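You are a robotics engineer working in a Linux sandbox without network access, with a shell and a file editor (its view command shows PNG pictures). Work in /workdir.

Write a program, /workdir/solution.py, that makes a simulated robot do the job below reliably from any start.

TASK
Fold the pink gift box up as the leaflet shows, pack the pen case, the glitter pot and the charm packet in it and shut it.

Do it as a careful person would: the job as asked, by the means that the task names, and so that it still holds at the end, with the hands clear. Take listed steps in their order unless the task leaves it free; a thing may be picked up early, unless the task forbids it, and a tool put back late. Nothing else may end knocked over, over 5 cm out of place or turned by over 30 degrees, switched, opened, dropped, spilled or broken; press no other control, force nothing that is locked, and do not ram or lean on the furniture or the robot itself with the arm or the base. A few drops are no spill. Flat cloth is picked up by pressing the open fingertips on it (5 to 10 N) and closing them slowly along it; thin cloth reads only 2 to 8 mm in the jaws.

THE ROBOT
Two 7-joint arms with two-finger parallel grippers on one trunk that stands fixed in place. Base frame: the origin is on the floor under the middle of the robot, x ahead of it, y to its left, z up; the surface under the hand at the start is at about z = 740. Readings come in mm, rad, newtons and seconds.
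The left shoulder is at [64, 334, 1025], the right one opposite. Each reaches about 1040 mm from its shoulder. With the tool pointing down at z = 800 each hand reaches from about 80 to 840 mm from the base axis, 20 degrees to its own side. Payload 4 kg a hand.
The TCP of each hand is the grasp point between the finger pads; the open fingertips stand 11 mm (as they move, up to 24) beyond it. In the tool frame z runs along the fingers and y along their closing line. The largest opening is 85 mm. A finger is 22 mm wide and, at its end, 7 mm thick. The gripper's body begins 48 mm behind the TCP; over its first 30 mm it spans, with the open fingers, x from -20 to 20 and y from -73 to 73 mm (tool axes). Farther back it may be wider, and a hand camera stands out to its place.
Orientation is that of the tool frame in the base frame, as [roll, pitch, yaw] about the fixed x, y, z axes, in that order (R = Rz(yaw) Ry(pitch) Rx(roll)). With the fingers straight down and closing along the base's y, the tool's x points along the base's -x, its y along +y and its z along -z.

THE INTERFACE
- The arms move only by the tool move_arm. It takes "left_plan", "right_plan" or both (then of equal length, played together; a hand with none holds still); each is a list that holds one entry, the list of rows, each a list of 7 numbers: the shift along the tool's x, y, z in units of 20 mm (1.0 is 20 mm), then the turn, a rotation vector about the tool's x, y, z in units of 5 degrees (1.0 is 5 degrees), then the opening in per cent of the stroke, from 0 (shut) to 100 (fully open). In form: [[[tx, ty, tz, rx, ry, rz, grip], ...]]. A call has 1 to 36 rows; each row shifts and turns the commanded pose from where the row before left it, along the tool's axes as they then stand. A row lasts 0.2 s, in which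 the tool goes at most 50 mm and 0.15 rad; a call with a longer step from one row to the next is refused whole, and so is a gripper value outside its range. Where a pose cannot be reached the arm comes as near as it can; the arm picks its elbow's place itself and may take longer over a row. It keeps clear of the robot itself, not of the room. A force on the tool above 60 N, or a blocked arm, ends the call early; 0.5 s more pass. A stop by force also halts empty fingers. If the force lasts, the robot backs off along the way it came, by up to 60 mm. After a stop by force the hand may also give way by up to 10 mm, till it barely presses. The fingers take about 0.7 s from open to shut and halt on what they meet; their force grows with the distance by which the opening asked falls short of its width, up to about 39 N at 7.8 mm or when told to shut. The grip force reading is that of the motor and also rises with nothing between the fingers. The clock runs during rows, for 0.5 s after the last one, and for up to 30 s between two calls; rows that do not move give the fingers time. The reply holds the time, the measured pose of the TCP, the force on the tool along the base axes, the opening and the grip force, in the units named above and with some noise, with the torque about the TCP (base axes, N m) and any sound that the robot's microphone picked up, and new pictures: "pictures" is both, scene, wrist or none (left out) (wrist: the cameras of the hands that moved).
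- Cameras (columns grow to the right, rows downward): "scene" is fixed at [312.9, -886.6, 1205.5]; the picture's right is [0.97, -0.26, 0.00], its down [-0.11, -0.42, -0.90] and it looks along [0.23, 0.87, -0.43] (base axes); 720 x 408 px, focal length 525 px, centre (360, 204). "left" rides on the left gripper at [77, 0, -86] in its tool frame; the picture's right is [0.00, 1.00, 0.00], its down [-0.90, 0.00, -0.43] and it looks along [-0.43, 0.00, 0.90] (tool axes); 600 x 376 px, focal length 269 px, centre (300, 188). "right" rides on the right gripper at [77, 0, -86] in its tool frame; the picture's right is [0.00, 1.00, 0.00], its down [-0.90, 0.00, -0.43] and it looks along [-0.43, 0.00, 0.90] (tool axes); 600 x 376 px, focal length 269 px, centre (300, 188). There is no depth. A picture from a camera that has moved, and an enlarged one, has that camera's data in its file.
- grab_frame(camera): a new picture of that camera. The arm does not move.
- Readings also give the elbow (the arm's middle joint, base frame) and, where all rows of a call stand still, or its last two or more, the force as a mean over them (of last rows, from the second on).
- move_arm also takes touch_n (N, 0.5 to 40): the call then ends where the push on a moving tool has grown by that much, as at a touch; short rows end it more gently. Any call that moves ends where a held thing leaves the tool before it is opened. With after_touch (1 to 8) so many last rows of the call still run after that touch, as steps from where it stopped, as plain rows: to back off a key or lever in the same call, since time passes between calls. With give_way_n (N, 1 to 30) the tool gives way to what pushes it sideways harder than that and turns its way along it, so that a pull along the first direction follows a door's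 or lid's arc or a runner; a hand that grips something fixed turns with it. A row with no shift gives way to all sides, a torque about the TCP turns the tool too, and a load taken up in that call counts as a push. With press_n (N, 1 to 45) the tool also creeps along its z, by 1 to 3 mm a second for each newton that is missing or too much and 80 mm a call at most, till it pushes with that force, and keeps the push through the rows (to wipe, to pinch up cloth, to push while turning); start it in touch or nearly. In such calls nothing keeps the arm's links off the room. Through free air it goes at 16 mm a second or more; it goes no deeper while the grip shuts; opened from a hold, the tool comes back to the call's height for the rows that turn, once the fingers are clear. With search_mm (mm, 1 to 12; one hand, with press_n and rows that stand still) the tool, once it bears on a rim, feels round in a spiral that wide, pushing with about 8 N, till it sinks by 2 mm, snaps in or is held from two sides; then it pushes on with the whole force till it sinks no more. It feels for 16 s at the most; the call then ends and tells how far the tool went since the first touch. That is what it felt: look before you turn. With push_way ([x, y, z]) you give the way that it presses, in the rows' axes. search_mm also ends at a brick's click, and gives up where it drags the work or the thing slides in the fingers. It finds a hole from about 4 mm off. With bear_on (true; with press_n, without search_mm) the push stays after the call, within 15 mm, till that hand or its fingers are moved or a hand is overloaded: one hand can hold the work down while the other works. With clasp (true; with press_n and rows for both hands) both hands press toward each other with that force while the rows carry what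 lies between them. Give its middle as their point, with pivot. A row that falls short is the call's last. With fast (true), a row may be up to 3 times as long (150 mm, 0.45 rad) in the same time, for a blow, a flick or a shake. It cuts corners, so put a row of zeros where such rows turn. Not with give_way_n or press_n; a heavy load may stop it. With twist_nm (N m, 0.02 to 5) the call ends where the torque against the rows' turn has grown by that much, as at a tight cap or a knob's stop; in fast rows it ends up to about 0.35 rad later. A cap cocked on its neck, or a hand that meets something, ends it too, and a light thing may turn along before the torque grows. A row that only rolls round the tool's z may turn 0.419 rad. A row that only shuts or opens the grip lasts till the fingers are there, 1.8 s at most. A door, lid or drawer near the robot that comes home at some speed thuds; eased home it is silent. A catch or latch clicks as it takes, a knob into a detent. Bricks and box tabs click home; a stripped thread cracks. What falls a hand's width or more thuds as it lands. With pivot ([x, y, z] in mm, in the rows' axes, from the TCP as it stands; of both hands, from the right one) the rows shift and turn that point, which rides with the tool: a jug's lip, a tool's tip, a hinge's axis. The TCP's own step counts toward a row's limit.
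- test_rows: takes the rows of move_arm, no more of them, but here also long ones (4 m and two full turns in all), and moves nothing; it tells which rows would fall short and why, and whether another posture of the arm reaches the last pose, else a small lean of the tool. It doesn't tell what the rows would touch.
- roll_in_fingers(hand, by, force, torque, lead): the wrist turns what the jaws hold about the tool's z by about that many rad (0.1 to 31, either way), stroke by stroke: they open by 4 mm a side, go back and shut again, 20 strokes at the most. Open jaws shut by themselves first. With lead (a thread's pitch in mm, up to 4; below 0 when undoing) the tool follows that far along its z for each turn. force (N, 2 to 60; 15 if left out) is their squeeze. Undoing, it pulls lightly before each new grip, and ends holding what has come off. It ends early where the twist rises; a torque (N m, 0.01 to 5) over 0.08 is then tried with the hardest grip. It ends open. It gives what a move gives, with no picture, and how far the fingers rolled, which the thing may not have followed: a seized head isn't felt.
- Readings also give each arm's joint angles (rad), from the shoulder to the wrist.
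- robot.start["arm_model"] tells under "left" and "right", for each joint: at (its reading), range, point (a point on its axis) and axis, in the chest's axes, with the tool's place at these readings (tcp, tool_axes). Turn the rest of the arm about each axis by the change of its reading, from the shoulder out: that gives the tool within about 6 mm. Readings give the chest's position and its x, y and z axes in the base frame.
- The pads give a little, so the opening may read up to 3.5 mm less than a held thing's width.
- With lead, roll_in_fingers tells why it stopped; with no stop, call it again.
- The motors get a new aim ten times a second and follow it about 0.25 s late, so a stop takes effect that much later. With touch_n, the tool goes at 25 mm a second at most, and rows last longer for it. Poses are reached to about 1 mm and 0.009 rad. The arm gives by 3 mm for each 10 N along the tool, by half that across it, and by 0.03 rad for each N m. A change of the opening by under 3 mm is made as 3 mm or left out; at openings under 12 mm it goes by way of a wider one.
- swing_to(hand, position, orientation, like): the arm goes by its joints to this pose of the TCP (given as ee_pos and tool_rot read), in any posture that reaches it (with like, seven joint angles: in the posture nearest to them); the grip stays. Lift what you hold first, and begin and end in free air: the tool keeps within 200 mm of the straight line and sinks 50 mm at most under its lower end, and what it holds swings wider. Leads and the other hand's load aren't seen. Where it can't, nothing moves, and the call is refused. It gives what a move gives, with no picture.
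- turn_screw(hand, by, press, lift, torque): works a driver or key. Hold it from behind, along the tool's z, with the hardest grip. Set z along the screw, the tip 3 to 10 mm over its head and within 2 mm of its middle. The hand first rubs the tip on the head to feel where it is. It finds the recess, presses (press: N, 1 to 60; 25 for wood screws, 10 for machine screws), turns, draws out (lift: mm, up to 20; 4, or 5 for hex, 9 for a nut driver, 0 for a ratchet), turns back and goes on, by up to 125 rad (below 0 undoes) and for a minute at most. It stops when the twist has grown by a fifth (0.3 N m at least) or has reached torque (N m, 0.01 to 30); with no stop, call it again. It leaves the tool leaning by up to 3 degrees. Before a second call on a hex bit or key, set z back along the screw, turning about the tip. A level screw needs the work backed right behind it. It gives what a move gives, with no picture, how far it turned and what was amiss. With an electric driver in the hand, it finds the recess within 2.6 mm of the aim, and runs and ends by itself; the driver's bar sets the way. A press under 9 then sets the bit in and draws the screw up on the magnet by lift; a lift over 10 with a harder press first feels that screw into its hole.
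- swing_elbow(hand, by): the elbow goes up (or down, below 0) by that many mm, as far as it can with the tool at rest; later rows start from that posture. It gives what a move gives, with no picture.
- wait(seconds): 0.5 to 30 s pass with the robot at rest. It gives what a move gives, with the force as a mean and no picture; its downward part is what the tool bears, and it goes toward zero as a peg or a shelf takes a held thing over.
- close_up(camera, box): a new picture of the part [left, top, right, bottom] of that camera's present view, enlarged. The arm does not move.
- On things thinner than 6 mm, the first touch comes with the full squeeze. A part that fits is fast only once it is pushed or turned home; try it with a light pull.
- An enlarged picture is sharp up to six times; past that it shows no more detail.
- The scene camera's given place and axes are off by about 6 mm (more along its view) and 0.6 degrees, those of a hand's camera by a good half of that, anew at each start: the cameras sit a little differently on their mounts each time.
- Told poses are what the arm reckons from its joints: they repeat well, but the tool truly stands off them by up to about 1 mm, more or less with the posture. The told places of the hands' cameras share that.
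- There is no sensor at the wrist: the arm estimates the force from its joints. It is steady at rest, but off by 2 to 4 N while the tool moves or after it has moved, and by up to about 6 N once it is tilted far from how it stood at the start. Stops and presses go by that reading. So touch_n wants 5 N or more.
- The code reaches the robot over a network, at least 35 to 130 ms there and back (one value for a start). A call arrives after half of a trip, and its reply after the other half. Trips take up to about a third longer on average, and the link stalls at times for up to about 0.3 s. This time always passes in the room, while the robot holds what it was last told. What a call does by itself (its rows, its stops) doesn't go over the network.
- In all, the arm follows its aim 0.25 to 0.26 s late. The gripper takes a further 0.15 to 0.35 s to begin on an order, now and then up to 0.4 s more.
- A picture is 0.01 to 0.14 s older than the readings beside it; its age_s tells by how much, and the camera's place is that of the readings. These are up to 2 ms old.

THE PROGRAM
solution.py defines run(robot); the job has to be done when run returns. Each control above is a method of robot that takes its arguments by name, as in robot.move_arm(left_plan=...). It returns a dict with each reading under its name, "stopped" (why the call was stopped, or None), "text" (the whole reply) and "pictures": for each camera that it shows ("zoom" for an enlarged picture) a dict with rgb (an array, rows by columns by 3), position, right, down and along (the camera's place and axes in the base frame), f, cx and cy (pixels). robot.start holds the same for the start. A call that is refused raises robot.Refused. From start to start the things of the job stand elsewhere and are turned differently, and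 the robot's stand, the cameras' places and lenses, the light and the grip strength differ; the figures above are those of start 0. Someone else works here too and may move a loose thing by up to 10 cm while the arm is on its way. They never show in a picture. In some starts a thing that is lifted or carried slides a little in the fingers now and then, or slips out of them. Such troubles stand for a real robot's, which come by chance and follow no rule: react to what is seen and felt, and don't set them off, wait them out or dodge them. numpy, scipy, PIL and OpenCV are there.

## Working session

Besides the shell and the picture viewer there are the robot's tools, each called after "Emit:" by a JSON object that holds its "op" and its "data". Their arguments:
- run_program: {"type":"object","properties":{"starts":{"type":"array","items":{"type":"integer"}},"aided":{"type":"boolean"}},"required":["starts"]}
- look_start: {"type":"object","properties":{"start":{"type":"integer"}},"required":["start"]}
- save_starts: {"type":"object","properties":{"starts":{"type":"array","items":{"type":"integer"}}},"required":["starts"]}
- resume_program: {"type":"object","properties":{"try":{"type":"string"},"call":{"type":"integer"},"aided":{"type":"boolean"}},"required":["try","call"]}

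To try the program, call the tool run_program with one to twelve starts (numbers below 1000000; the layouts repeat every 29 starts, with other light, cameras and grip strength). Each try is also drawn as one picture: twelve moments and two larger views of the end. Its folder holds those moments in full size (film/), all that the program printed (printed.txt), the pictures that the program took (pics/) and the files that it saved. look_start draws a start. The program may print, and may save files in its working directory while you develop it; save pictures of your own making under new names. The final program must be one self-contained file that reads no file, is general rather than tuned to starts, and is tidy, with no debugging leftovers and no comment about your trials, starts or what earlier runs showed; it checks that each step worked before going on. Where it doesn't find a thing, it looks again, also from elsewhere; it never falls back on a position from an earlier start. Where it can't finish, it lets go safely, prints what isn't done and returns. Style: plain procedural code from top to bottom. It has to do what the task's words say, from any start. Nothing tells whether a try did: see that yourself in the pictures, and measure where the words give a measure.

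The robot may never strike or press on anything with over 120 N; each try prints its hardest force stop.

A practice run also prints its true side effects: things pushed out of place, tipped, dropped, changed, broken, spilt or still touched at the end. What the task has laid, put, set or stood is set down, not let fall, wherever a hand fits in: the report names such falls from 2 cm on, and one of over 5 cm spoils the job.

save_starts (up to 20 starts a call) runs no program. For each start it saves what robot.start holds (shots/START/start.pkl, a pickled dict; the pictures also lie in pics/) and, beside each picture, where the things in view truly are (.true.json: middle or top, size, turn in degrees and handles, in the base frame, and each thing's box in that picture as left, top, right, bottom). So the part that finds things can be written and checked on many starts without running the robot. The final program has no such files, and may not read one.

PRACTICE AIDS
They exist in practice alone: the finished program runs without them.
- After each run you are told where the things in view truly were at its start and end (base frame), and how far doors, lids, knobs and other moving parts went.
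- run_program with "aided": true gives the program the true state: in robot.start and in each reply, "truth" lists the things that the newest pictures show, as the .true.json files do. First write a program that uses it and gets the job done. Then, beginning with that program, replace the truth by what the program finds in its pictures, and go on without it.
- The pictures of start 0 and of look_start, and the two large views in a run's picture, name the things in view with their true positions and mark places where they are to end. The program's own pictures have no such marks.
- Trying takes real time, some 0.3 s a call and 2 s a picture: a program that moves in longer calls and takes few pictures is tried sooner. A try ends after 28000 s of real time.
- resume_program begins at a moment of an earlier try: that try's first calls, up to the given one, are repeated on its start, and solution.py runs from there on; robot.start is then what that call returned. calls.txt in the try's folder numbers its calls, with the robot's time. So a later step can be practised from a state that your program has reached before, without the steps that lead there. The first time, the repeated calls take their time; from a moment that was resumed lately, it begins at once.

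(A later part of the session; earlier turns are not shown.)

```bash
cd /workdir && cat src/p1.py src/p3.py
```

```text
"""Fold the pink gift box, pack the pen case, the glitter pot and the charm packet, and shut it.

Lengths are in mm and angles in degrees. The box frame lies on the table under the middle of the
box's base, with u toward the lid, v to the left and z up. A hand is named by its side, +1 or -1.
A pose is the TCP's position, the tool's axes and the opening of the fingers.
"""
import itertools
import re

import cv2
import numpy as np
from scipy.optimize import least_squares
from scipy.spatial.transform import Rotation

LEFT, RIGHT = 1, -1
BOTH = (LEFT, RIGHT)
NAME = {LEFT: "left", RIGHT: "right"}
U, V, Z = np.eye(3)
TABLE = 740.0
CARD = 2.8
STROKE = 85.0

robot = None
reading = {}                                    # the robot's latest reply
aim = {}                                        # each hand's commanded pose
mount = {hand: np.zeros(6) for hand in BOTH}    # how far each hand camera sits off its told place
warmth = {}                                     # each camera's colour cast, by its hand
box = {"x": 480.0, "y": 0.0, "yaw": 0.0}        # the box's place and the angle of each crease
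doubts = []                                     # the angles to try for creases worked on since the last look
felt = {}                                       # the force on each hand at the last look
home = {}                                       # where the box is to lie for the work in hand
items = {}                                      # the place of each thing to be packed


class Trouble(Exception):
    """A step did not work."""


# ---------------------------------------------------------------- geometry

def sin(angle):
    return np.sin(np.radians(angle))


def cos(angle):
    return np.cos(np.radians(angle))


def unit(vector):
    return vector / np.linalg.norm(vector)


def turn(axis, angle):
    return Rotation.from_rotvec(np.radians(angle) * axis).as_matrix()


def heading(angle):
    return cos(angle) * U + sin(angle) * V


def place(thing, points):
    """Points given in a thing's own frame, in the base frame."""
    return np.asarray(points, float) @ turn(Z, thing["yaw"]).T + [thing["x"], thing["y"], TABLE]


def local(thing, points):
    """Points given in the base frame, in a thing's own frame."""
    return (np.asarray(points, float) - place(thing, [0, 0, 0])) @ turn(Z, thing["yaw"])


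def fingertip_depth(width):
    """How far the fingers' end stands beyond the TCP at that opening."""
    return np.sqrt(57 ** 2 - (width / 2 - 6) ** 2) - 32.7


def strip(start, end, half_width):
    return [(start, -half_width), (end, -half_width), (end, half_width), (start, half_width)]


def prism(outline, height):
    return np.array([(u, v, z) for z in (0.0, height) for u, v in outline])


def cut_panels():
    """Each panel of the blank: its parent, a point of its crease, the way it extends, its outline."""
    panels = {
        "base": (None, (0, 0), U, strip(-76.7, 76.5, 91.6)),
        "front wall": ("base", (-76.7, 0), -U, strip(-76.7, -124.6, 93.0)),
        "wall top": ("front wall", (-124.6, 0), -U, strip(-124.6, -131.5, 89.0)),
        "inner wall": ("wall top", (-131.5, 0), -U, strip(-131.5, -177.0, 86.0)),
        "back wall": ("base", (76.5, 0), U, strip(76.5, 124.6, 91.5)),
        "lid": ("back wall", (124.6, 0), U, strip(124.6, 267.5, 87.5)),
        "lid flap": ("lid", (267.5, 0), U, [(267.5, -82), (307, -70.5), (307, 70.5), (267.5, 82)]),
    }
    side = [(-73.2, 91.6), (73.2, 91.6), (73.2, 139.6), (-73.2, 139.6)]
    front_ear = [(-73.2, 94), (-132.5, 94), (-132.5, 127), (-113, 137.5), (-73.2, 137.5)]
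    back_ear = [(73.2, 95.5), (127.5, 95.5), (127.5, 127.5), (107.5, 137.5), (73.2, 137.5)]
    wing = [(130, 86.7), (137, 102), (147, 111), (175, 127), (245, 127), (260, 86.7)]
    for s, name in NAME.items():
        mirror = np.array([1, s])
        panels[f"{name} side"] = ("base", (0, s * 91.6), s * V, side * mirror)
        panels[f"{name} front ear"] = (f"{name} side", (-73.2, 0), -U, front_ear * mirror)
        panels[f"{name} back ear"] = (f"{name} side", (73.2, 0), U, back_ear * mirror)
        panels[f"{name} lid wing"] = ("lid", (0, s * 86.7), s * V, wing * mirror)
    return panels


PANELS = cut_panels()

# Each thing to be packed: its colour, and its corners with the width to be gripped along v.
ITEMS = {
    "pen case": ("teal", prism(strip(-77.5, 77.5, 15), 19)),
    "glitter pot": ("purple", prism([(22 * cos(a), 22 * sin(a)) for a in range(0, 360, 30)], 21)),
    "charm packet": ("yellow", prism(strip(-25, 25, 25), 19)),
}

# Where each is to lie in the box, as (u, v).
SPOTS = {"pen case": (44, 0), "glitter pot": (-22, 38), "charm packet": (-22, -33)}


def box_solids(state):
    """The corners of each panel in the box frame, with the creases at the state's angles."""
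    frames, solids = {None: (np.eye(3), np.zeros(3))}, []
    for name, (parent, crease_point, way, outline) in PANELS.items():
        axes, shift = frames[parent]
        pivot = np.array([*crease_point, CARD / 2])
        bend = turn(np.cross(way, Z), state.get(name, 0.0))
        frames[name] = (axes @ bend, shift + axes @ (pivot - bend @ pivot))
        solids.append(prism(outline, CARD) @ frames[name][0].T + frames[name][1])
    return solids


# ---------------------------------------------------------------- moving

def tool(camera, way=U, lean=0.0):
    """Tool axes with the fingers down, the camera toward one side and the wrist leaning toward `way`."""
    z = -cos(lean) * Z - sin(lean) * unit(way)
    x = unit(camera - z * (camera @ z))
    return turn(Z, box["yaw"]) @ np.column_stack([x, np.cross(z, x), z])


def outward(hand, lean=0.0):
    """Tool axes with the camera and the wrist on the hand's own side, clear of the other hand."""
    return tool(hand * V, hand * V, lean)


def tip(point, axes, x=0.0, y=0.0, width=0.0):
    """The pose that brings the place (x, y) of the fingers' end to a point of the box frame."""
    return place(box, point) - axes @ [x, y, fingertip_depth(width)], axes, width


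def against(point, way, axes):
    """The pose in which the shut fingertips, going along `way`, have just reached the point."""
    along = np.abs(turn(Z, box["yaw"]) @ way @ axes)
    return tip(np.asarray(point) - way * (11 * along[0] + 7 * along[1]), axes)


def shifted(hand, shift=(0, 0, 0), width=None):
    """The hand's commanded pose, shifted along the box frame's axes."""
    position, axes, opening = aim[hand]
    return position + turn(Z, box["yaw"]) @ shift, axes, opening if width is None else width


def measured(hand):
    axes = Rotation.from_euler("xyz", reading[f"{NAME[hand]}_tool_rot"]).as_matrix()
    return np.array(reading[f"{NAME[hand]}_ee_pos"]), axes, aim[hand][2] if hand in aim else STROKE


def force(hand):
    """The force on the tool along the box frame's axes."""
    return np.array(reading[f"{NAME[hand]}_contact_force"]) @ turn(Z, box["yaw"])


def opening(hand):
    return reading[f"{NAME[hand]}_gripper_width"]


def note(reply):
    clicks = reading.get("clicks", 0) + reply["text"].count("click")
    reading.update(reply, clicks=clicks)


def stations(hand, poses, step):
    """The poses, one for each row, that take the hand through the given ones in straight lines."""
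    path = [aim[hand]]
    for goal, goal_axes, width in poses:
        position, axes, _ = path[-1]
        twist = Rotation.from_matrix(axes.T @ goal_axes).as_rotvec(degrees=True)
        count = int(np.ceil(max(np.linalg.norm(goal - position) / step, np.linalg.norm(twist) / 8, 1)))
        path += [(position + share * (goal - position),
                  axes @ Rotation.from_rotvec(share * twist, degrees=True).as_matrix(), width)
                 for share in np.arange(1, count + 1) / count]
    return path[1:]


def row_to(hand, pose):
    position, axes, _ = aim[hand]
    aim[hand] = pose
    twist = Rotation.from_matrix(axes.T @ pose[1]).as_rotvec(degrees=True)
    return np.r_[axes.T @ (pose[0] - position) / 20, twist / 5, 100 * pose[2] / STROKE].round(6).tolist()


def move_hands(paths, step=40, still=0, **options):
    """Take each hand through its poses, at most `step` a row, and rest for `still` rows.

    Card that merely brushes both fingers passes for a lost grip, so the move goes on after such a stop."""
    paths = {hand: stations(hand, poses, step) for hand, poses in paths.items()}
    length = max(map(len, paths.values())) + still
    paths = {hand: path + path[-1:] * (length - len(path)) for hand, path in paths.items()}
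    for first in range(0, length, 36):
        plans = {f"{NAME[hand]}_plan": [[row_to(hand, pose) for pose in path[first:first + 36]]]
                 for hand, path in paths.items()}
        note(robot.move_arm(**plans, pictures="none", **options))
        if reading["stopped"] or "out of reach" in reading["text"]:
            meant = {hand: paths.get(hand, [aim[hand]] * length) for hand in BOTH}
            aim.update({hand: measured(hand) for hand in BOTH})
            lost = re.search(r"row (\d+).*held thing left", reading["stopped"] or "")
            if not lost:
                raise Trouble(f"a move ended early: {reading['stopped'] or 'out of reach'}")
            done = min(first + int(lost[1]), length - 1)
            return move_hands({hand: path[done:] for hand, path in meant.items()}, step=step, still=2, **options)


def move(hand, poses, **options):
    move_hands({hand: poses}, **options)


def wait(seconds):
    note(robot.wait(seconds=seconds))


def arm_tool(hand, joints):
    """The TCP's position and the tool's axes at these joint angles."""
    model = robot.start["arm_model"][NAME[hand]]
    position, axes = np.array(model["tcp"]), np.array(model["tool_axes"]).T
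    bends = Rotation.from_rotvec(np.array(model["axis"]) * (joints - model["at"])[:, None]).as_matrix()
    for bend, point in zip(bends[::-1], model["point"][::-1]):
        position, axes = point + bend @ (position - point), bend @ axes
    chest = np.array(robot.start["chest axes"]).T
    return robot.start["chest position"] + chest @ position, chest @ axes


def posture(hand, pose):
    """Joint angles for the pose, elbow up and away from the limits, and how badly they serve."""
    low, high = np.array(robot.start["arm_model"][NAME[hand]]["range"]).T

    def misfit(joints):
        position, axes = arm_tool(hand, joints)
        twist = Rotation.from_matrix(axes @ pose[1].T).as_rotvec()
        strain = ((2 * joints - low - high) / (high - low)) ** 6
        return np.r_[(position - pose[0]) / 10, 30 * twist, 0.3 * joints[2], 0.3 * strain]

    best = min((least_squares(misfit, [0.6, 0.4, 0, 1.5, 0, 1.2, roll], bounds=(low, high), max_nfev=40)
                for roll in (-2, 2)), key=lambda result: result.cost)
    return best.x, best.cost


def rise(hand, height=130):
    """Draw the hand straight up till its fingertips are that high over the table."""
    lift = TABLE + height + 24 - aim[hand][0][2]
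    if lift > 5:
        move(hand, [shifted(hand, lift * Z)])


def travel(hand, pose):
    """Swing the empty hand through free air to a pose high over the table."""
    if np.allclose(np.c_[pose[:2]], np.c_[aim[hand][:2]], atol=0.01) and pose[2] == aim[hand][2]:
        return
    rise(hand)
    if abs(pose[2] - aim[hand][2]) > 1:
        move(hand, [shifted(hand, width=pose[2])])
    try:
        note(robot.swing_to(hand=NAME[hand], position=pose[0].tolist(), like=posture(hand, pose)[0].tolist(),
                            orientation=Rotation.from_matrix(pose[1]).as_euler("xyz").tolist()))
    except robot.Refused as refusal:
        raise Trouble(f"the {NAME[hand]} arm has no way there: {refusal}")
    aim[hand] = pose
    if reading["stopped"]:
        aim.update({hand: measured(hand) for hand in BOTH})
        raise Trouble(f"a swing ended early: {reading['stopped']}")


def take_views(hands):
    return [make_view(robot.grab_frame(camera=NAME[hand])["pictures"][NAME[hand]], hand) for hand in hands]


def go_to_look(hands, u, aside=110):
    """Bring the hands high over their own sides of the box, their cameras on the place u along it."""
    square = turn(Z, -box["yaw"])
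    for hand in hands:
        rise(hand)
    for hand in sorted(hands, key=lambda hand: hand * (aim[hand][0][1] - box["y"])):
        travel(hand, tip(u * U + square @ [0, hand * aside, 260], square @ outward(hand, 7 + aside / 14)))


def look(hands, u, aside=110):
    """Find the box anew, from other places too if need be. Tells how far it lies from where it was."""
    before = dict(box)
    for further in (0, -70, 70):
        go_to_look(hands, u + further, aside)
        if locate_box(take_views(hands)):
            return np.linalg.norm(local(before, place(box, [100, 0, 0])) - [100, 0, 0])
    raise Trouble("the box is not to be made out")


def look_at_held(hand, u):
    if look([hand], u) > 15:
        raise Trouble("the box has been moved")


def come_down(hand, above, pose):
    """Bring the working hand gently to the held box, which must not have been pushed since the last look."""
    move(hand, [above])
    move(hand, [pose], still=2, touch_n=10)
    if np.linalg.norm((force(-hand) - felt[-hand])[:2]) > 8:
        raise Trouble("the box has been pushed")


def hold(hand, point, axes, push, u):
    """Press the shut fingertips on a point of the box with that force, then look with the other hand."""
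    point = np.array(point, float)
    travel(hand, against(point * [1, 1, 0] + 130 * Z, -Z, axes))
    move(hand, [against(point + 6 * Z, -Z, axes)], still=2, touch_n=10)
    rest = force(hand)
    move(hand, [against(point - 9 * Z, -Z, axes)], step=3, still=2)
    for share in (0.7, 1.0, 1.0):
        correction = 0.5 * (force(hand) - rest - share * push * Z)
        move(hand, [shifted(hand, np.clip(correction, -10, 10))], step=4, still=2)
    look_at_held(-hand, u)


def ease_off(hand):
    """Take a holding hand's force off along the way it was put on."""
    move(hand, [(measured(hand)[0] + 6 * Z, *aim[hand][1:])], step=8)


def let_go(hand):
    """Open fingers that hold something, take the hand's force off and lift the hand."""
    if opening(hand) > aim[hand][2] + 1:
        move(hand, [shifted(hand, width=min(opening(hand) + 15, STROKE))], still=4)
    ease_off(hand)
    rise(hand)


def finish_holding(hand, u):
    """Take the working hand away, then the one that holds the box, and look at the result."""
    go_to_look([hand], u)
    let_go(-hand)
    look(BOTH, u)
```

```bash
cd /workdir && cat src/p2.py
```

```text
# ---------------------------------------------------------------- seeing

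def true_colours(rgb):
    """The picture with its grain smoothed, most in the dark, and the tinted black level taken off."""
    sharp, smooth = (cv2.GaussianBlur(rgb.astype(np.float32), (0, 0), blur) for blur in (0.7, 2.0))
    black = np.float32(np.percentile(smooth, 0.5, axis=(0, 1)))
    dark = (smooth - black).max(axis=2, keepdims=True) < 25
    return np.maximum(np.where(dark, smooth, sharp) - black, 0) * 255 / (255 - black)


def make_view(picture, hand=None):
    """A picture's camera data, and which of its pixels have which of the job's colours.

    Its "evidence" is positive on the thing sought, at first the box, and negative on the ground."""
    view = {
        "hand": hand,
        "mount": mount.get(hand, np.zeros(6)),
        "position": np.array(picture["position"]),
        "axes": np.array([picture["right"], picture["down"], picture["along"]]),
        "f": picture["f"],
        "centre": np.array([picture["cx"], picture["cy"]]) - 0.5,
        "size": picture["rgb"].shape[:2],
    }
    rgb = true_colours(picture["rgb"]) * np.exp(warmth.get(hand, 0.0) * np.float32([-1, 0, 0.42]))
    if hand:
        rgb[silhouette(view, finger_solids(hand)) > 0] = 0
    red, green, blue = cv2.split(rgb)
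    r = (red - green) / (red + green + 20)
    b = (blue - green) / (blue + green + 20)
    lit = rgb.max(axis=2) > 28
    glare, sunlit = green > 222, (green > 130) & (b > -0.11) & (b < -0.05)
    reddest = np.select([glare, sunlit], [-0.018, 0.01], -0.005)
    table = lit & (r > -0.17) & (r < reddest) & (b > -0.28) & (b < 0.02)
    bluish = np.median((b - r)[table]) + 0.08 if table.any() else 0.1
    teal = (r < -0.2) & (b > 0.7 * r) | (green > 100) & (r < -0.04) & (b - r > bluish)
    table &= ~teal
    pink = (r > np.where(lit, 0.018, 0.12)) & (b > -0.05 - 0.3 * r) & (b < 0.6 * r + 0.023)
    return {
        **view,
        "lit": lit,
        "tint": np.dstack([r, b]),
        "colour": rgb - rgb.mean(axis=2, keepdims=True),
        "table": table,
        "pink": pink,
        "evidence": pink.astype(np.float32) - table,
        "teal": teal,
        "purple": (r > 0.015) & (b > np.where(green > 100, 0.05, 0.2)) & (b > 0.9 * r),
        "yellow": lit & (r > reddest) & (b < -0.06 - 0.8 * np.abs(r)),
    }


def colour_cast(view):
    """How much warmer than in plain light the green table looks; below 0 if colder."""
    pixels = project(view, np.array([[(x, y, TABLE) for x in range(340, 660, 8)] for y in range(-450, 351, 8)]))
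    redness = sample(view["tint"][..., 0], pixels)[sample(view["lit"], pixels) > 0.9]
    table = 2.15 * float(np.percentile(redness, 20)) if redness.size else -0.17
    return table - min(max(table, -0.21), -0.13)


def finger_solids(hand):
    """The corners of the hand's finger pads, which mirror the colours around them."""
    position, axes, _ = measured(hand)
    gap = opening(hand)
    pad = prism(strip(-12, 12, 6), 45) + (fingertip_depth(gap) - 45) * Z
    return [position + (pad + side * (gap / 2 + 5) * V) @ axes.T for side in BOTH]


def project(view, points):
    axes = Rotation.from_rotvec(view["mount"][3:], degrees=True).as_matrix() @ view["axes"]
    seen = (points - view["position"]) @ axes.T - view["mount"][:3]
    return view["centre"] + view["f"] * seen[..., :2] / np.maximum(seen[..., 2:], 20.0)


def sample(image, pixels):
    """The image's values at rows of pixel positions; zero outside it."""
    return cv2.remap(image.astype(np.float32), np.float32(pixels), None, cv2.INTER_LINEAR)


def silhouette(view, solids):
    mask = np.zeros(view["size"], np.uint8)
    for solid in solids:
        hull = cv2.convexHull(np.int32(np.round(16 * project(view, solid))))
        cv2.fillConvexPoly(mask, hull, 1, shift=4)
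    return mask


def outline_points(view, solids):
    """Points along the solids' joint outline, as blends of their corners, and the outward normals."""
    corners = project(view, np.vstack(solids))
    blends, normals, first = [], [], 0
    for solid in solids:
        own = corners[first:first + len(solid)]
        hull = first + cv2.convexHull(np.float32(own), returnPoints=False).ravel()
        for i, j in zip(hull, np.roll(hull, -1)):
            edge = corners[j] - corners[i]
            count = min(int(np.linalg.norm(edge) / 3 + 0.5), 100)
            for share in (np.arange(count) + 0.5) / max(count, 1):
                blend = np.zeros(len(corners))
                blend[[i, j]] = 1 - share, share
                blends.append(blend)
                normals.append(unit(np.array([edge[1], -edge[0]])))
        first += len(solid)
    blends, normals = np.reshape(blends, (-1, len(corners))), np.reshape(normals, (-1, 2))
    if len(blends):
        beside = [blends @ corners + offset * normals for offset in (2.5, 5, 8)]
        free = sample(1 - silhouette(view, solids), beside).min(axis=0) > 0.9
        blends, normals = blends[free], normals[free]
    return blends, normals


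def match_edges(view, solids, reach):
    """Seek the picture's edge within `reach` pixels of each outline point.

    Gives the points that found one, their normals, the edges' places along those normals, and
    how many points the picture bears out and contradicts where they lie now."""
    blends, normals = outline_points(view, solids)
    if not len(blends):
        return blends, normals, np.zeros(0), 0, 0
    pixels = blends @ project(view, np.vstack(solids))

    def across(image, offsets):
        return sample(view[image], pixels[:, None] + np.atleast_2d(offsets)[..., None] * normals[:, None])

    offsets = np.arange(-reach - 3, reach + 3.1, 0.5)
    profile = across("evidence", offsets)
    sums = np.cumsum(profile, axis=1)
    inside = (sums[:, 5:-7] + profile[:, :-12] - sums[:, :-12]) / 6
    outside = (sums[:, 12:] - sums[:, 6:-6]) / 6
    offsets = offsets[6:-6]
    strength = np.where((inside > 0.2) & (outside < -0.5), inside - outside - 0.02 * np.abs(offsets), -9)
    found = strength.max(axis=1) > -9
    edges = offsets[strength.argmax(axis=1)]

    # The edge lies where the colour has changed halfway.
    colours = across("colour", edges[:, None] + np.arange(-4.75, 5, 0.5))
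    colours -= colours[:, -3:].mean(axis=1, keepdims=True)
    change = colours[:, :3].mean(axis=1, keepdims=True)
    shares = np.sum(colours * change, axis=2) / (np.sum(change ** 2, axis=2) + 1e-6)
    edges += np.clip(0.5 * np.clip(shares, 0, 1).sum(axis=1) - 5, -2.5, 2.5)

    within, beyond = across("evidence", [-3.5, 3.5]).T
    goes_on = (beyond > 0.6) & (np.abs(np.diff(across("tint", [-3.5, 3.5]), axis=1)).sum(axis=(1, 2)) < 0.04)
    agreed, denied = np.sum((within > 0.2) & (beyond < -0.5)), np.sum((within < -0.5) | goes_on)
    return blends[found], normals[found], ((pixels * normals).sum(axis=1) + edges)[found], agreed, denied


def fit(state, spreads, shape, views, calibrate=False):
    """Adjust the state's entries named in `spreads` till the shape's outline lies on the pictures'.

    With `calibrate`, the hand cameras' mounts are adjusted as well. Gives the new state, the
    views, and each view's counts of outline points borne out and contradicted."""
    def unpack(x):
        trial = {**state, **{key: state[key] + spreads[key] * x[i] for i, key in enumerate(spreads)}}
        mounts = dict(zip(BOTH, x[len(spreads):].reshape(-1, 6) * [3.0, 3.0, 6.0, 0.4, 0.4, 0.4]))
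        seen = [{**view, "mount": mounts.get(view["hand"], view["mount"])} for view in views]
        return trial, seen, [place(trial, solid) for solid in shape(trial)]

    def misfit(x):
        _, seen, solids = unpack(x)
        corners = np.vstack(solids)
        gaps = [((blends @ project(view, corners)) * normals).sum(axis=1) - targets
                for view, (blends, normals, targets, _, _) in zip(seen, matches)]
        return np.concatenate([0.6 * np.arcsinh(np.concatenate(gaps) / 0.7), x])

    x = np.zeros(len(spreads) + 12 * calibrate)
    for reach in (14, 8, 4, 3):
        _, seen, solids = unpack(x)
        matches = [match_edges(view, solids, reach) for view in seen]
        x = least_squares(misfit, x, max_nfev=12).x
    return *unpack(x)[:2], np.array([match[3:] for match in matches])


def scan(state, layers, reach, pitch, turns):
    """The place, on a grid around the state's, at which the layers' points gather the most evidence.

    A layer is a view, a map of it and points in the thing's own frame."""
    steps = np.arange(-reach, reach + 1, pitch)
    shifts = np.array([[(dx, dy, 0.0)] for dx in steps for dy in steps])
    best, best_score = state, -np.inf
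    for yaw in state["yaw"] + np.array(turns, float):
        scores = sum(sample(image, project(view, place({**state, "yaw": yaw}, points) + shifts)).mean(axis=1)
                     for view, image, points in layers)
        if scores.max() > best_score:
            dx, dy, _ = shifts[scores.argmax(), 0]
            best, best_score = {**state, "x": state["x"] + dx, "y": state["y"] + dy, "yaw": yaw}, scores.max()
    return best


def scan_box(views, reach, turns):
    points = np.vstack([mix * solid[:len(solid) // 2] + (1 - mix) * solid.mean(axis=0)
                        for solid in box_solids(box) for mix in (0.4, 0.85)])
    box.update(scan(box, [(view, view["evidence"], points) for view in views], reach, 10, turns))


def scan_creases(views, ranges):
    """Set the named creases to those of their angles at which the box covers the pictures' pink best."""
    def score(angles):
        solids = [place(box, solid) for solid in box_solids({**box, **dict(zip(ranges, angles))})]
        cover = sum(np.sum(view["evidence"][silhouette(view, solids) > 0]) for view in views)
        return cover - 0.5 * sum(abs(angle - box.get(name, 0.0)) for name, angle in zip(ranges, angles))

    box.update(zip(ranges, map(float, max(itertools.product(*ranges.values()), key=score))))


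def fit_box(views, calibrate=False):
    """Refine the box's place and its bent creases; tells whether the pictures bear the result out."""
    spreads = {"x": 20.0, "y": 20.0, "yaw": 10.0, **{name: 3.0 for name in PANELS if box.get(name)}}
    state, views, counts = fit(box, spreads, box_solids, views, calibrate)
    agreed, denied = counts.T
    if agreed.sum() < 50 or np.any(denied > 0.25 * agreed + 10):
        return False
    box.update(state)
    for view in views:
        mount[view["hand"]][:] = view["mount"]
    return True


def locate_box(views):
    """Find the box where it was, or else near by, and the creases in doubt; tells whether that worked."""
    before = dict(box)
    for searches in (0, 2):
        for _ in range(max(searches, 1)):
            if searches:
                scan_box(views, 120, range(-40, 41, 4))
            for ranges in doubts:
                scan_creases(views, ranges)
        if fit_box(views):
            doubts.clear()
            felt.update({hand: force(hand) for hand in BOTH})
            return True
        box.clear()
        box.update(before)
    return False


def item_view(view, colour):
    """The view with evidence for a small thing, which may lie on the table or in the box.

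    Labels and glare leave parts of such a thing without its colour, so those count a little."""
    covered = silhouette(view, [place(box, solid) for solid in box_solids(box)])
    margin = np.ones((9, 9))
    card, redness = view["pink"] & (cv2.dilate(covered, margin) > 0), view["tint"][..., 0]
    if card.any():
        card &= redness > 0.45 * np.median(redness[card])
    ground = card | view["table"] & (cv2.erode(covered, margin) == 0)
    evidence = np.select([view[colour], ground, ~view["lit"]], [1.0, -1.0, -0.55], 0.4)
    rival = np.any([view[other] for other, _ in ITEMS.values() if other != colour], axis=0)
    return {**view, "ground": ground, "rival": rival, "evidence": evidence.astype(np.float32)}


def item_likeness(name, state, views):
    """How well the pictures show a thing of the item's colour and size lying free here; 0 if they don't."""
    colour, corners = ITEMS[name]
    counts = np.zeros(8)
    for view in views:
        inside, near, far = (silhouette(view, [place(state, corners + np.sign(corners) * [grown, grown, 0])]) > 0
                             for grown in (0, 5, 16))
        around = far & ~near
        counts += [np.sum(inside & mask) for mask in (True, view[colour], view["rival"], view["evidence"] > 0)] \
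            + [np.sum(around & mask) for mask in (True, view[colour], view["ground"], view["evidence"] < 0)]
    area, coloured, rival, filled, border, spilt, ground, free = counts
    if coloured > max(0.05 * area, rival, 6 * spilt) and filled > 0.55 * area and min(free, 2 * ground) > 0.65 * border:
        return filled / area + ground / border - 3 * spilt / coloured
    return 0.0


def patches(view, colour, largest):
    """The area and the place on the table of each patch of that colour, up to the largest area."""
    _, _, stats, centres = cv2.connectedComponentsWithStats(view[colour].astype(np.uint8))
    rays = np.c_[(centres - view["centre"]) / view["f"], np.ones(len(centres))] @ view["axes"]
    depths = (TABLE + 15 - view["position"][2]) / np.minimum(rays[:, 2], -0.05)
    areas = stats[:, cv2.CC_STAT_AREA] * (depths / view["f"]) ** 2 / np.maximum(-rays[:, 2], 0.05)
    places = view["position"] + depths[:, None] * rays
    return [(area, x, y) for area, (x, y, _) in zip(areas[1:], places[1:]) if 60 < area < largest]


def spot_item(name, near, reach, views):
    """The item's place within `reach` of a given one, or None if the pictures don't show it."""
    colour, corners = ITEMS[name]
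    length, width, height = corners.max(axis=0)
    is_round = len(corners) > 8
    rim = np.array([heading(angle) for angle in range(0, 360, 15)])
    if not is_round:
        rim /= np.abs(rim).max(axis=1, keepdims=True)
    inside = np.vstack([rim * [length - inset, width - inset, 0] + height * Z for inset in (2.5, 9)])
    around = rim * [length + 9, width + 9, 0] + height / 2 * Z
    views = [item_view(view, colour) for view in views]
    layers = [(view, view["evidence"] - 1.4 * view["rival"], inside) for view in views]
    layers += [(view, view["ground"], around) for view in views]
    turns = [0] if is_round else range(-90, 90, 5) if length > width else range(-45, 45, 9)
    spreads = {"x": 10.0, "y": 10.0} if is_round else {"x": 10.0, "y": 10.0, "yaw": 8.0}
    candidates = [(area, x, y) for view in views for area, x, y in patches(view, colour, 12 * length * width)
                  if np.hypot(x - near["x"], y - near["y"]) < reach]
    best, best_likeness = None, 0.0
    for _, x, y in sorted(candidates, reverse=True)[:8]:
        state = scan({**near, "x": x, "y": y}, layers, length, 4, turns)
        state = fit(state, spreads, lambda _: [corners], views)[0]
        likeness = item_likeness(name, state, views)
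        if likeness > best_likeness:
            best, best_likeness = state, likeness
    return best


def table_edge(views):
    """The x of the table's front edge before the box."""
    ahead = box["x"] - np.arange(100.0, 400.0, 2.0)
    lanes = np.array([[(x, box["y"] + dy, TABLE) for x in ahead] for dy in range(-200, 201, 20)])
    green = np.max([sample(view["table"], project(view, lanes)) for view in views], axis=0) > 0.5
    green = cv2.erode(green.astype(np.uint8), np.ones((1, 5)))
    ends = [ahead[np.flatnonzero(lane)[-1]] - 4 for lane in green if lane.any()]
    if len(ends) < 5:
        raise Trouble("the table's edge is not to be seen")
    return np.median(ends)
```

```bash
cd /workdir && sed -n 1,330p src/p4.py
```

```text
# ---------------------------------------------------------------- finding things and setting them out

def go_over(hand, x, y, height, camera):
    """Bring a hand over a place given in the base frame, its camera toward that heading."""
    travel(hand, tip(local(box, [x, y, TABLE + height]), tool(heading(camera - box["yaw"]))))


def side_views():
    for hand in BOTH:
        go_over(hand, box["x"] - 30, box["y"] + hand * 190, 260, 0)
    return take_views(BOTH)


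def survey():
    """Find the blank, and from its outline in several pictures how the hand cameras really sit."""
    first = {hand: robot.start["pictures"][NAME.get(hand, "scene")] for hand in (None, *BOTH)}
    warmth.update({hand: colour_cast(make_view(picture, hand)) for hand, picture in first.items()})
    scan_box([make_view(picture, hand) for hand, picture in first.items()], 260, range(-72, 73, 6))
    for _ in range(3):
        go_to_look(BOTH, 60)
        views = take_views(BOTH)
        scan_box(views, 150, range(-40, 41, 4))
        views += side_views()
        if fit_box(views, calibrate=True):
            return views
    raise Trouble("the flat box is not to be found")


def find_item(name, views):
    """Note the item's place, from the given pictures or else from new ones around the box."""
    near = items.get(name, {"x": box["x"], "y": box["y"], "yaw": 0.0})
    found = spot_item(name, near, 550, views)
    side = LEFT if near["y"] > box["y"] else RIGHT
    lookouts = [(hand, x, box["y"] + hand * y, hand * camera) for hand in (side, -side)
                for x, y, camera in ((400, 280, 0), (520, 250, 0), (470, 260, -60), (330, 330, 20), (480, 380, -30))]
    for hand, x, y, camera in [(side, near["x"] - 20, near["y"], 0)] * (name in items) + lookouts:
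        if not found:
            if np.linalg.norm(aim[-hand][0][:2] - [x, y]) < 280:
                go_to_look([-hand], 0, 300)
            go_over(hand, x, y, 250, camera)
            found = spot_item(name, {**near, "x": x, "y": y}, 400, take_views([hand]))
    if not found:
        raise Trouble(f"the {name} is not to be found")
    items[name] = found


def room(points, but=None):
    """How far the nearest of some points of the base frame lies beside any item."""
    beside = [np.abs(local(state, points)) - ITEMS[name][1].max(axis=0) for name, state in items.items() if name != but]
    return np.linalg.norm(np.maximum(beside, 0)[..., :2], axis=-1).min()


def past_walls(points):
    """How far each point of the base frame lies outside the middle of the box's walls; below 0 inside."""
    return np.max(np.abs(local(box, points))[..., :2] - [73, 92], axis=-1)


def clear_lane(y):
    """The y nearest to the given one at which the fingers have room on both sides of the box."""
    corners = np.vstack([place(state, ITEMS[name][1]) for name, state in items.items()])
    sides = corners[past_walls(corners) > 0, 1]
    low = max(sides[sides < box["y"]], default=-np.inf) + 195
    high = min(sides[sides > box["y"]], default=np.inf) - 195
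    return np.clip(y, low, high) if low < high else (low + high) / 2


def look_round():
    """Find the box and the things around it anew, and move the box's home out of their way."""
    look(BOTH, 70)
    views = side_views()
    for name, state in items.items():
        items[name] = spot_item(name, state, 150, views) or state
    home["y"] = clear_lane(home["y"])


def carry_poses(hand):
    """The hand's poses while it takes the box along to its home."""
    position, axes, width = aim[hand]
    count = int(np.hypot(home["x"] - box["x"], home["y"] - box["y"]) / 8 + abs(box["yaw"]) / 2) + 2
    stages = np.linspace(*([state[key] for key in home] for state in (box, home)), count + 1)[1:]
    return [(place(stage, local(box, position)), turn(Z, stage["yaw"] - box["yaw"]) @ axes, width)
            for stage in (dict(zip(home, values)) for values in stages)]


def at_home(slack):
    return all(abs(box[key] - home[key]) < slack * most for key, most in (("x", 10), ("y", 15), ("yaw", 4)))


def slide_blank():
    """Take the flat blank lightly by its side edges and slide it home."""
    u = max(range(-50, 51, 10), key=lambda u: min(50, room(place(box, [[u, 158, 0], [u, -158, 0]]))) + u / 20)
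    for hand in BOTH:
        travel(hand, tip([u, hand * 156, 130], tool(U)))
    expected = place(box, [100, 0, 0])
    if not fit_box(take_views(BOTH)) or np.linalg.norm(place(box, [100, 0, 0]) - expected) > 15:
        raise Trouble("the blank has been moved")
    move_hands({hand: [tip([u, hand * 156, 50], tool(U))] for hand in BOTH})
    move_hands({hand: [tip([u, hand * 156, 6], tool(U))] for hand in BOTH}, touch_n=10)
    move_hands({hand: [tip([u, hand * v, -1], tool(U)) for v in (156, 144)] for hand in BOTH}, step=4, still=1)
    move_hands({hand: carry_poses(hand) for hand in BOTH}, still=1)
    box.update(home)
    move_hands({hand: [shifted(hand, hand * 10 * V), shifted(hand, [0, hand * 10, 30])] for hand in BOTH}, step=8)


def slide_by_wall(hand, u, v, axes):
    """Pinch an upright wall at (u, v) and slide the box home by it."""
    travel(hand, tip([u, v, 130], axes, width=30))
    move(hand, [tip([u, v, 30], axes, width=30)], touch_n=10)
    move(hand, [shifted(hand, width=0)], still=3)
    if opening(hand) < 1:
        raise Trouble("the wall is not in the fingers")
    move(hand, carry_poses(hand), still=1)
    move(hand, [shifted(hand, width=30)], still=3)
    box.update(home)


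def bring_home(slack=1.0):
    """Slide the box to its home, in the way that its state allows, unless it lies near enough."""
    if at_home(slack):
        return True
    if reading["clicks"] >= 2:
        slide_by_wall(-near_hand(), -73, 0, outward(-near_hand()))
    elif box.get("right side", 0.0) >= 75:
        slide_by_wall(RIGHT, 0, -91.6, tool(U))
    else:
        slide_blank()
    look_round()
    return at_home(slack)


# ---------------------------------------------------------------- folding

def near_hand():
    """The hand on whose side the box lies: it has the reach for the far end, the other for the near end."""
    return LEFT if box["y"] > 0 else RIGHT


def finger_at(crease, way, axes, out, up):
    """The pose with the fingers' side facing a crease, `out` from it along `way`, and their end `up` high."""
    return against(crease + out * way + (up + 7 * abs(axes[2, 1])) * Z, -way, axes)


def bite(hand, crease, way, length, axes):
    """Push the fingertips on a flat panel's edge hard enough to lift it by friction; gives the overlap."""
    come_down(hand, *(finger_at(crease, way, axes, length + 6, up) for up in (60, 8)))
    rest, depth = force(hand), 7.0
    move(hand, [finger_at(crease, way, axes, out, -1.5) for out in (length + 6, length - depth)], step=4, still=2)
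    for _ in range(4):
        felt = force(hand) - rest
        missing = 15 - (felt @ way - 0.4 * max(felt[2], 0))
        if missing < 2:
            break
        depth += np.clip(0.6 * missing, 2, 5)
        move(hand, [finger_at(crease, way, axes, length - depth, -1.5)], step=3, still=2)
    return depth


def bend_up(hand, name, along, length, axes, top, dwell):
    """Lift a panel by its edge, bend it to `top` and keep it there, so that the crease takes a set."""
    _, point, way, _ = PANELS[name]
    crease = np.array([*point, 0.0]) + along

    def swept(radius, angle, beside=0.0):
        return finger_at(crease, way, axes, radius * cos(angle) + beside * sin(angle),
                         radius * sin(angle) + beside * (1 - cos(angle)))

    if box.get(name, 0.0) < 20:
        depth = bite(hand, crease, way, length, axes)
        move(hand, [swept(length - depth, angle) for angle in np.linspace(0, 45, 13)], step=10)
        move(hand, [finger_at(crease, way, axes, length + 4, up) for up in (0.7 * (length - depth), 1)], step=8)
    else:
        come_down(hand, *(finger_at(crease, way, axes, length + 6, up) for up in (60, 2)))
    move(hand, [swept(length - 10, angle) for angle in np.linspace(2, 90, 16)], step=6)
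    over = [swept(length - 10, angle, CARD / 2) for angle in np.linspace(92, top, 2 + int((top - 92) / 9))]
    move(hand, over, step=12)
    wait(dwell)
    move(hand, over[::-1] + [finger_at(crease, way, axes, 28, up) for up in (length - 5, 70)], step=15)


def bend_ear(hand, end, top):
    """Sweep the front (-1) or back (+1) ear of the hand's upright side inward."""
    def swept(angle, radius=40, up=14):
        return tip([end * (73.2 + radius * cos(angle)), hand * (91.6 - radius * sin(angle)), up], outward(hand))

    come_down(hand, swept(-75, 48, 74), swept(-75, 48))
    move(hand, [swept(angle) for angle in np.linspace(-60, top, 16)], step=15)
    wait(7)
    move(hand, [swept(angle) for angle in np.linspace(top - 15, 45, 6)] + [swept(45, up=74)], step=20)


def fold_side(hand):
    """Stand the hand's side up, while the other hand holds the base."""
    side, front_ear, back_ear = (f"{NAME[hand]} {part}" for part in ("side", "front ear", "back ear"))
    hold(-hand, [0, -hand * 25, CARD], outward(-hand, 20), 38, 0)
    if box.get(side, 0.0) < 75:
        doubts.extend([{side: range(0, 111, 4)}, {front_ear: range(-60, 1, 5)}, {back_ear: range(-60, 1, 5)}])
        travel(hand, tip([0, hand * 150, 130], outward(hand)))
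        bend_up(hand, side, 0 * U, 48, outward(hand), 175, 12)
        box.update({side: 88.0, front_ear: -40.0, back_ear: -40.0})
    finish_holding(hand, 0)
    return box[side] >= 75


def fold_ears(hand):
    """Turn the two ears of the hand's side in, while the other hand holds the base."""
    ears = {f"{NAME[hand]} front ear": (-1, 140), f"{NAME[hand]} back ear": (1, 138)}
    hold(-hand, [0, -hand * 25, CARD], outward(-hand, 20), 38, 0)
    for ear, (end, top) in ears.items():
        if doubts:
            look_at_held(hand, 0)
        if box[ear] < 82:
            doubts.append({ear: range(-60, 96, 5)})
            travel(hand, tip([0, hand * 150, 130], outward(hand)))
            bend_ear(hand, end, top)
            box[ear] = 92.0
    finish_holding(hand, 0)
    return min(box[ear] for ear in ears) >= 82


def raise_front(hand, v):
    """Lift the front wall by the inner wall's edge till it stands and the inner wall points inward."""
    crease, axes = np.array([-76.7, v, 0.0]), tool(U)

    def arc(angles, radii):
        return [finger_at(crease, -U, axes, radius * cos(angle), radius * sin(angle))
                for angle, radius in np.broadcast(angles, radii)]

    travel(hand, tip([-185, v, 130], axes))
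    extent = -np.vstack(box_solids(box))[:, 0].min()
    if extent < 135:
        come_down(hand, *(finger_at(crease, -U, axes, 70, up) for up in (60, 3)))
        move(hand, arc(np.linspace(5, 88, 15), 40), step=8)
        wait(6)
        move(hand, [finger_at(crease, -U, axes, 4, 64)], step=10)
        return
    if box.get("wall top", 0.0) < 15:
        depth = bite(hand, crease, -U, 100.3, axes)
        move(hand, arc(np.r_[0:30:2, 30:59:4], 100.3 - depth), step=12)
        box.update({"front wall": 5.0, "wall top": 24.0})
        move(hand, [finger_at(crease, -U, axes, 108, up) for up in (60, 110)], step=15)
        locate_box(take_views([hand]))
    # The fingers start anew well below the edge, so that they cannot slip off it.
    angles = np.linspace(3, 114, 32)
    move(hand, [finger_at(crease, -U, axes, 108, up) for up in (60, 5)], touch_n=10)
    move(hand, arc(angles, np.interp(angles, [3, 22, 51], [94, 78, 68])), step=10)


def roll_inner_wall(hand, v):
    """Roll the inner wall down with one open finger, then pinch both walls so that the tabs pass."""
    def inner_pad(u, up, width):
        return tip([u, v, up], outward(hand), y=hand * width / 2, width=width)

    def rolled(angle, radius):
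        u, up = -69.9 + radius * cos(angle) + 1.4 * sin(angle), 48.2 - radius * sin(angle) + 1.4 * cos(angle)
        return inner_pad(u, up, u + 84)

    move(hand, [tip([-32, v, 58], tool(U))], step=6)
    move(hand, [tip([-32, v, 58], tool(heading(hand * angle))) for angle in np.linspace(0, 90, 13)])
    move(hand, [inner_pad(-32, 58, width) for width in np.linspace(7, 56, 8)], still=2)
    move(hand, [inner_pad(-32, 54, 54)] + [rolled(angle, 37.5) for angle in np.linspace(0, 50, 11)], still=1)
    move(hand, [rolled(angle, radius) for angle, radius in np.linspace([53, 39], [66, 42], 6)], still=2)
    for u, width in ((-68, 19), (-71, 10), (-73, 0)):
        move(hand, [(tip([u, v, 9], outward(hand), width=15)[0], outward(hand), width)], step=3, still=3)
    if opening(hand) < 5:
        raise Trouble("the front wall is not in the fingers")


def press_tabs(hand, push):
    """Press on the front wall's top with that force, to drive the tabs into their slots."""
    def over(up):
        return against([-73, hand * 60, up], -Z, outward(hand, 25))

    move(hand, [over(75), over(60)], still=3)
    rest = force(hand)
    for up in range(47, 26, -3):
        move(hand, [over(up)], step=3, still=2)
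        if force(hand)[2] - rest[2] > push:
            break
    wait(3)
    move(hand, [over(75)], step=15)


def fold_front():
    """Stand the front wall up and roll the inner wall over the ears till both tabs click home."""
    hand = -near_hand()
    hold(-hand, [35, -hand * 25, CARD], outward(-hand, 25), 38, -40)
    try:
        raise_front(hand, hand * 25)
    finally:
        doubts.append({"front wall": (0, 12, 50, 90), "wall top": (0, 35, 60, 90), "inner wall": (0, 30, 60, 90)})
    roll_inner_wall(hand, hand * 25)
    ease_off(-hand)
    move(-hand, [shifted(-hand, 68 * Z)])
    for width in (9.3, 8.2, 10.4, 7.5, 11.2):
        # A loose pinch of the right width keeps the tabs over their slots and lets them slide.
        move(hand, [shifted(hand, width=width)], still=4)
        press_tabs(-hand, 36)
        if reading["clicks"] >= 2:
            break
        move(hand, [shifted(hand, width=0)], still=6)
    move(hand, [shifted(hand, width=16)], still=3)
    if reading["clicks"] >= 2:
        press_tabs(-hand, 42)
    move(hand, [shifted(hand, width=34)], still=3)
    move(hand, [shifted(hand, 70 * Z)], step=10)
    box.update({"front wall": 90.0, "wall top": 90.0, "inner wall": 90.0})
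    move(-hand, [shifted(-hand, [0, -hand * 70, 55])])
    look(BOTH, 0)
    return reading["clicks"] >= 2 and box["front wall"] >= 75


def set_crease(hand, name, along, length, axes, way_in, top, dwell, least):
    """Bend a panel of the held lid, further each time, till it rests at the `least` angle or more."""
    for _ in range(3):
        if box.get(name, 0.0) >= least:
            break
        if box.get(name, 0.0) > 20:
            top = min(top + 1.6 * (least + 3 - box[name]), 176)
        doubts.append({name: range(0, 111, 3)})
        travel(hand, tip(way_in[0], axes))
        move(hand, [tip(point, axes) for point in way_in[1:]])
        bend_up(hand, name, along, length, axes, top, dwell)
        move(hand, [tip(point, axes) for point in way_in[::-1]])
        box[name] = least + 4.0
        look_at_held(hand, 170)
    return box[name] >= least


def fold_lid_panels(hand, with_flap):
    """Crease the hand's wing of the lid till it stands, and perhaps the flap, which is left springy."""
```

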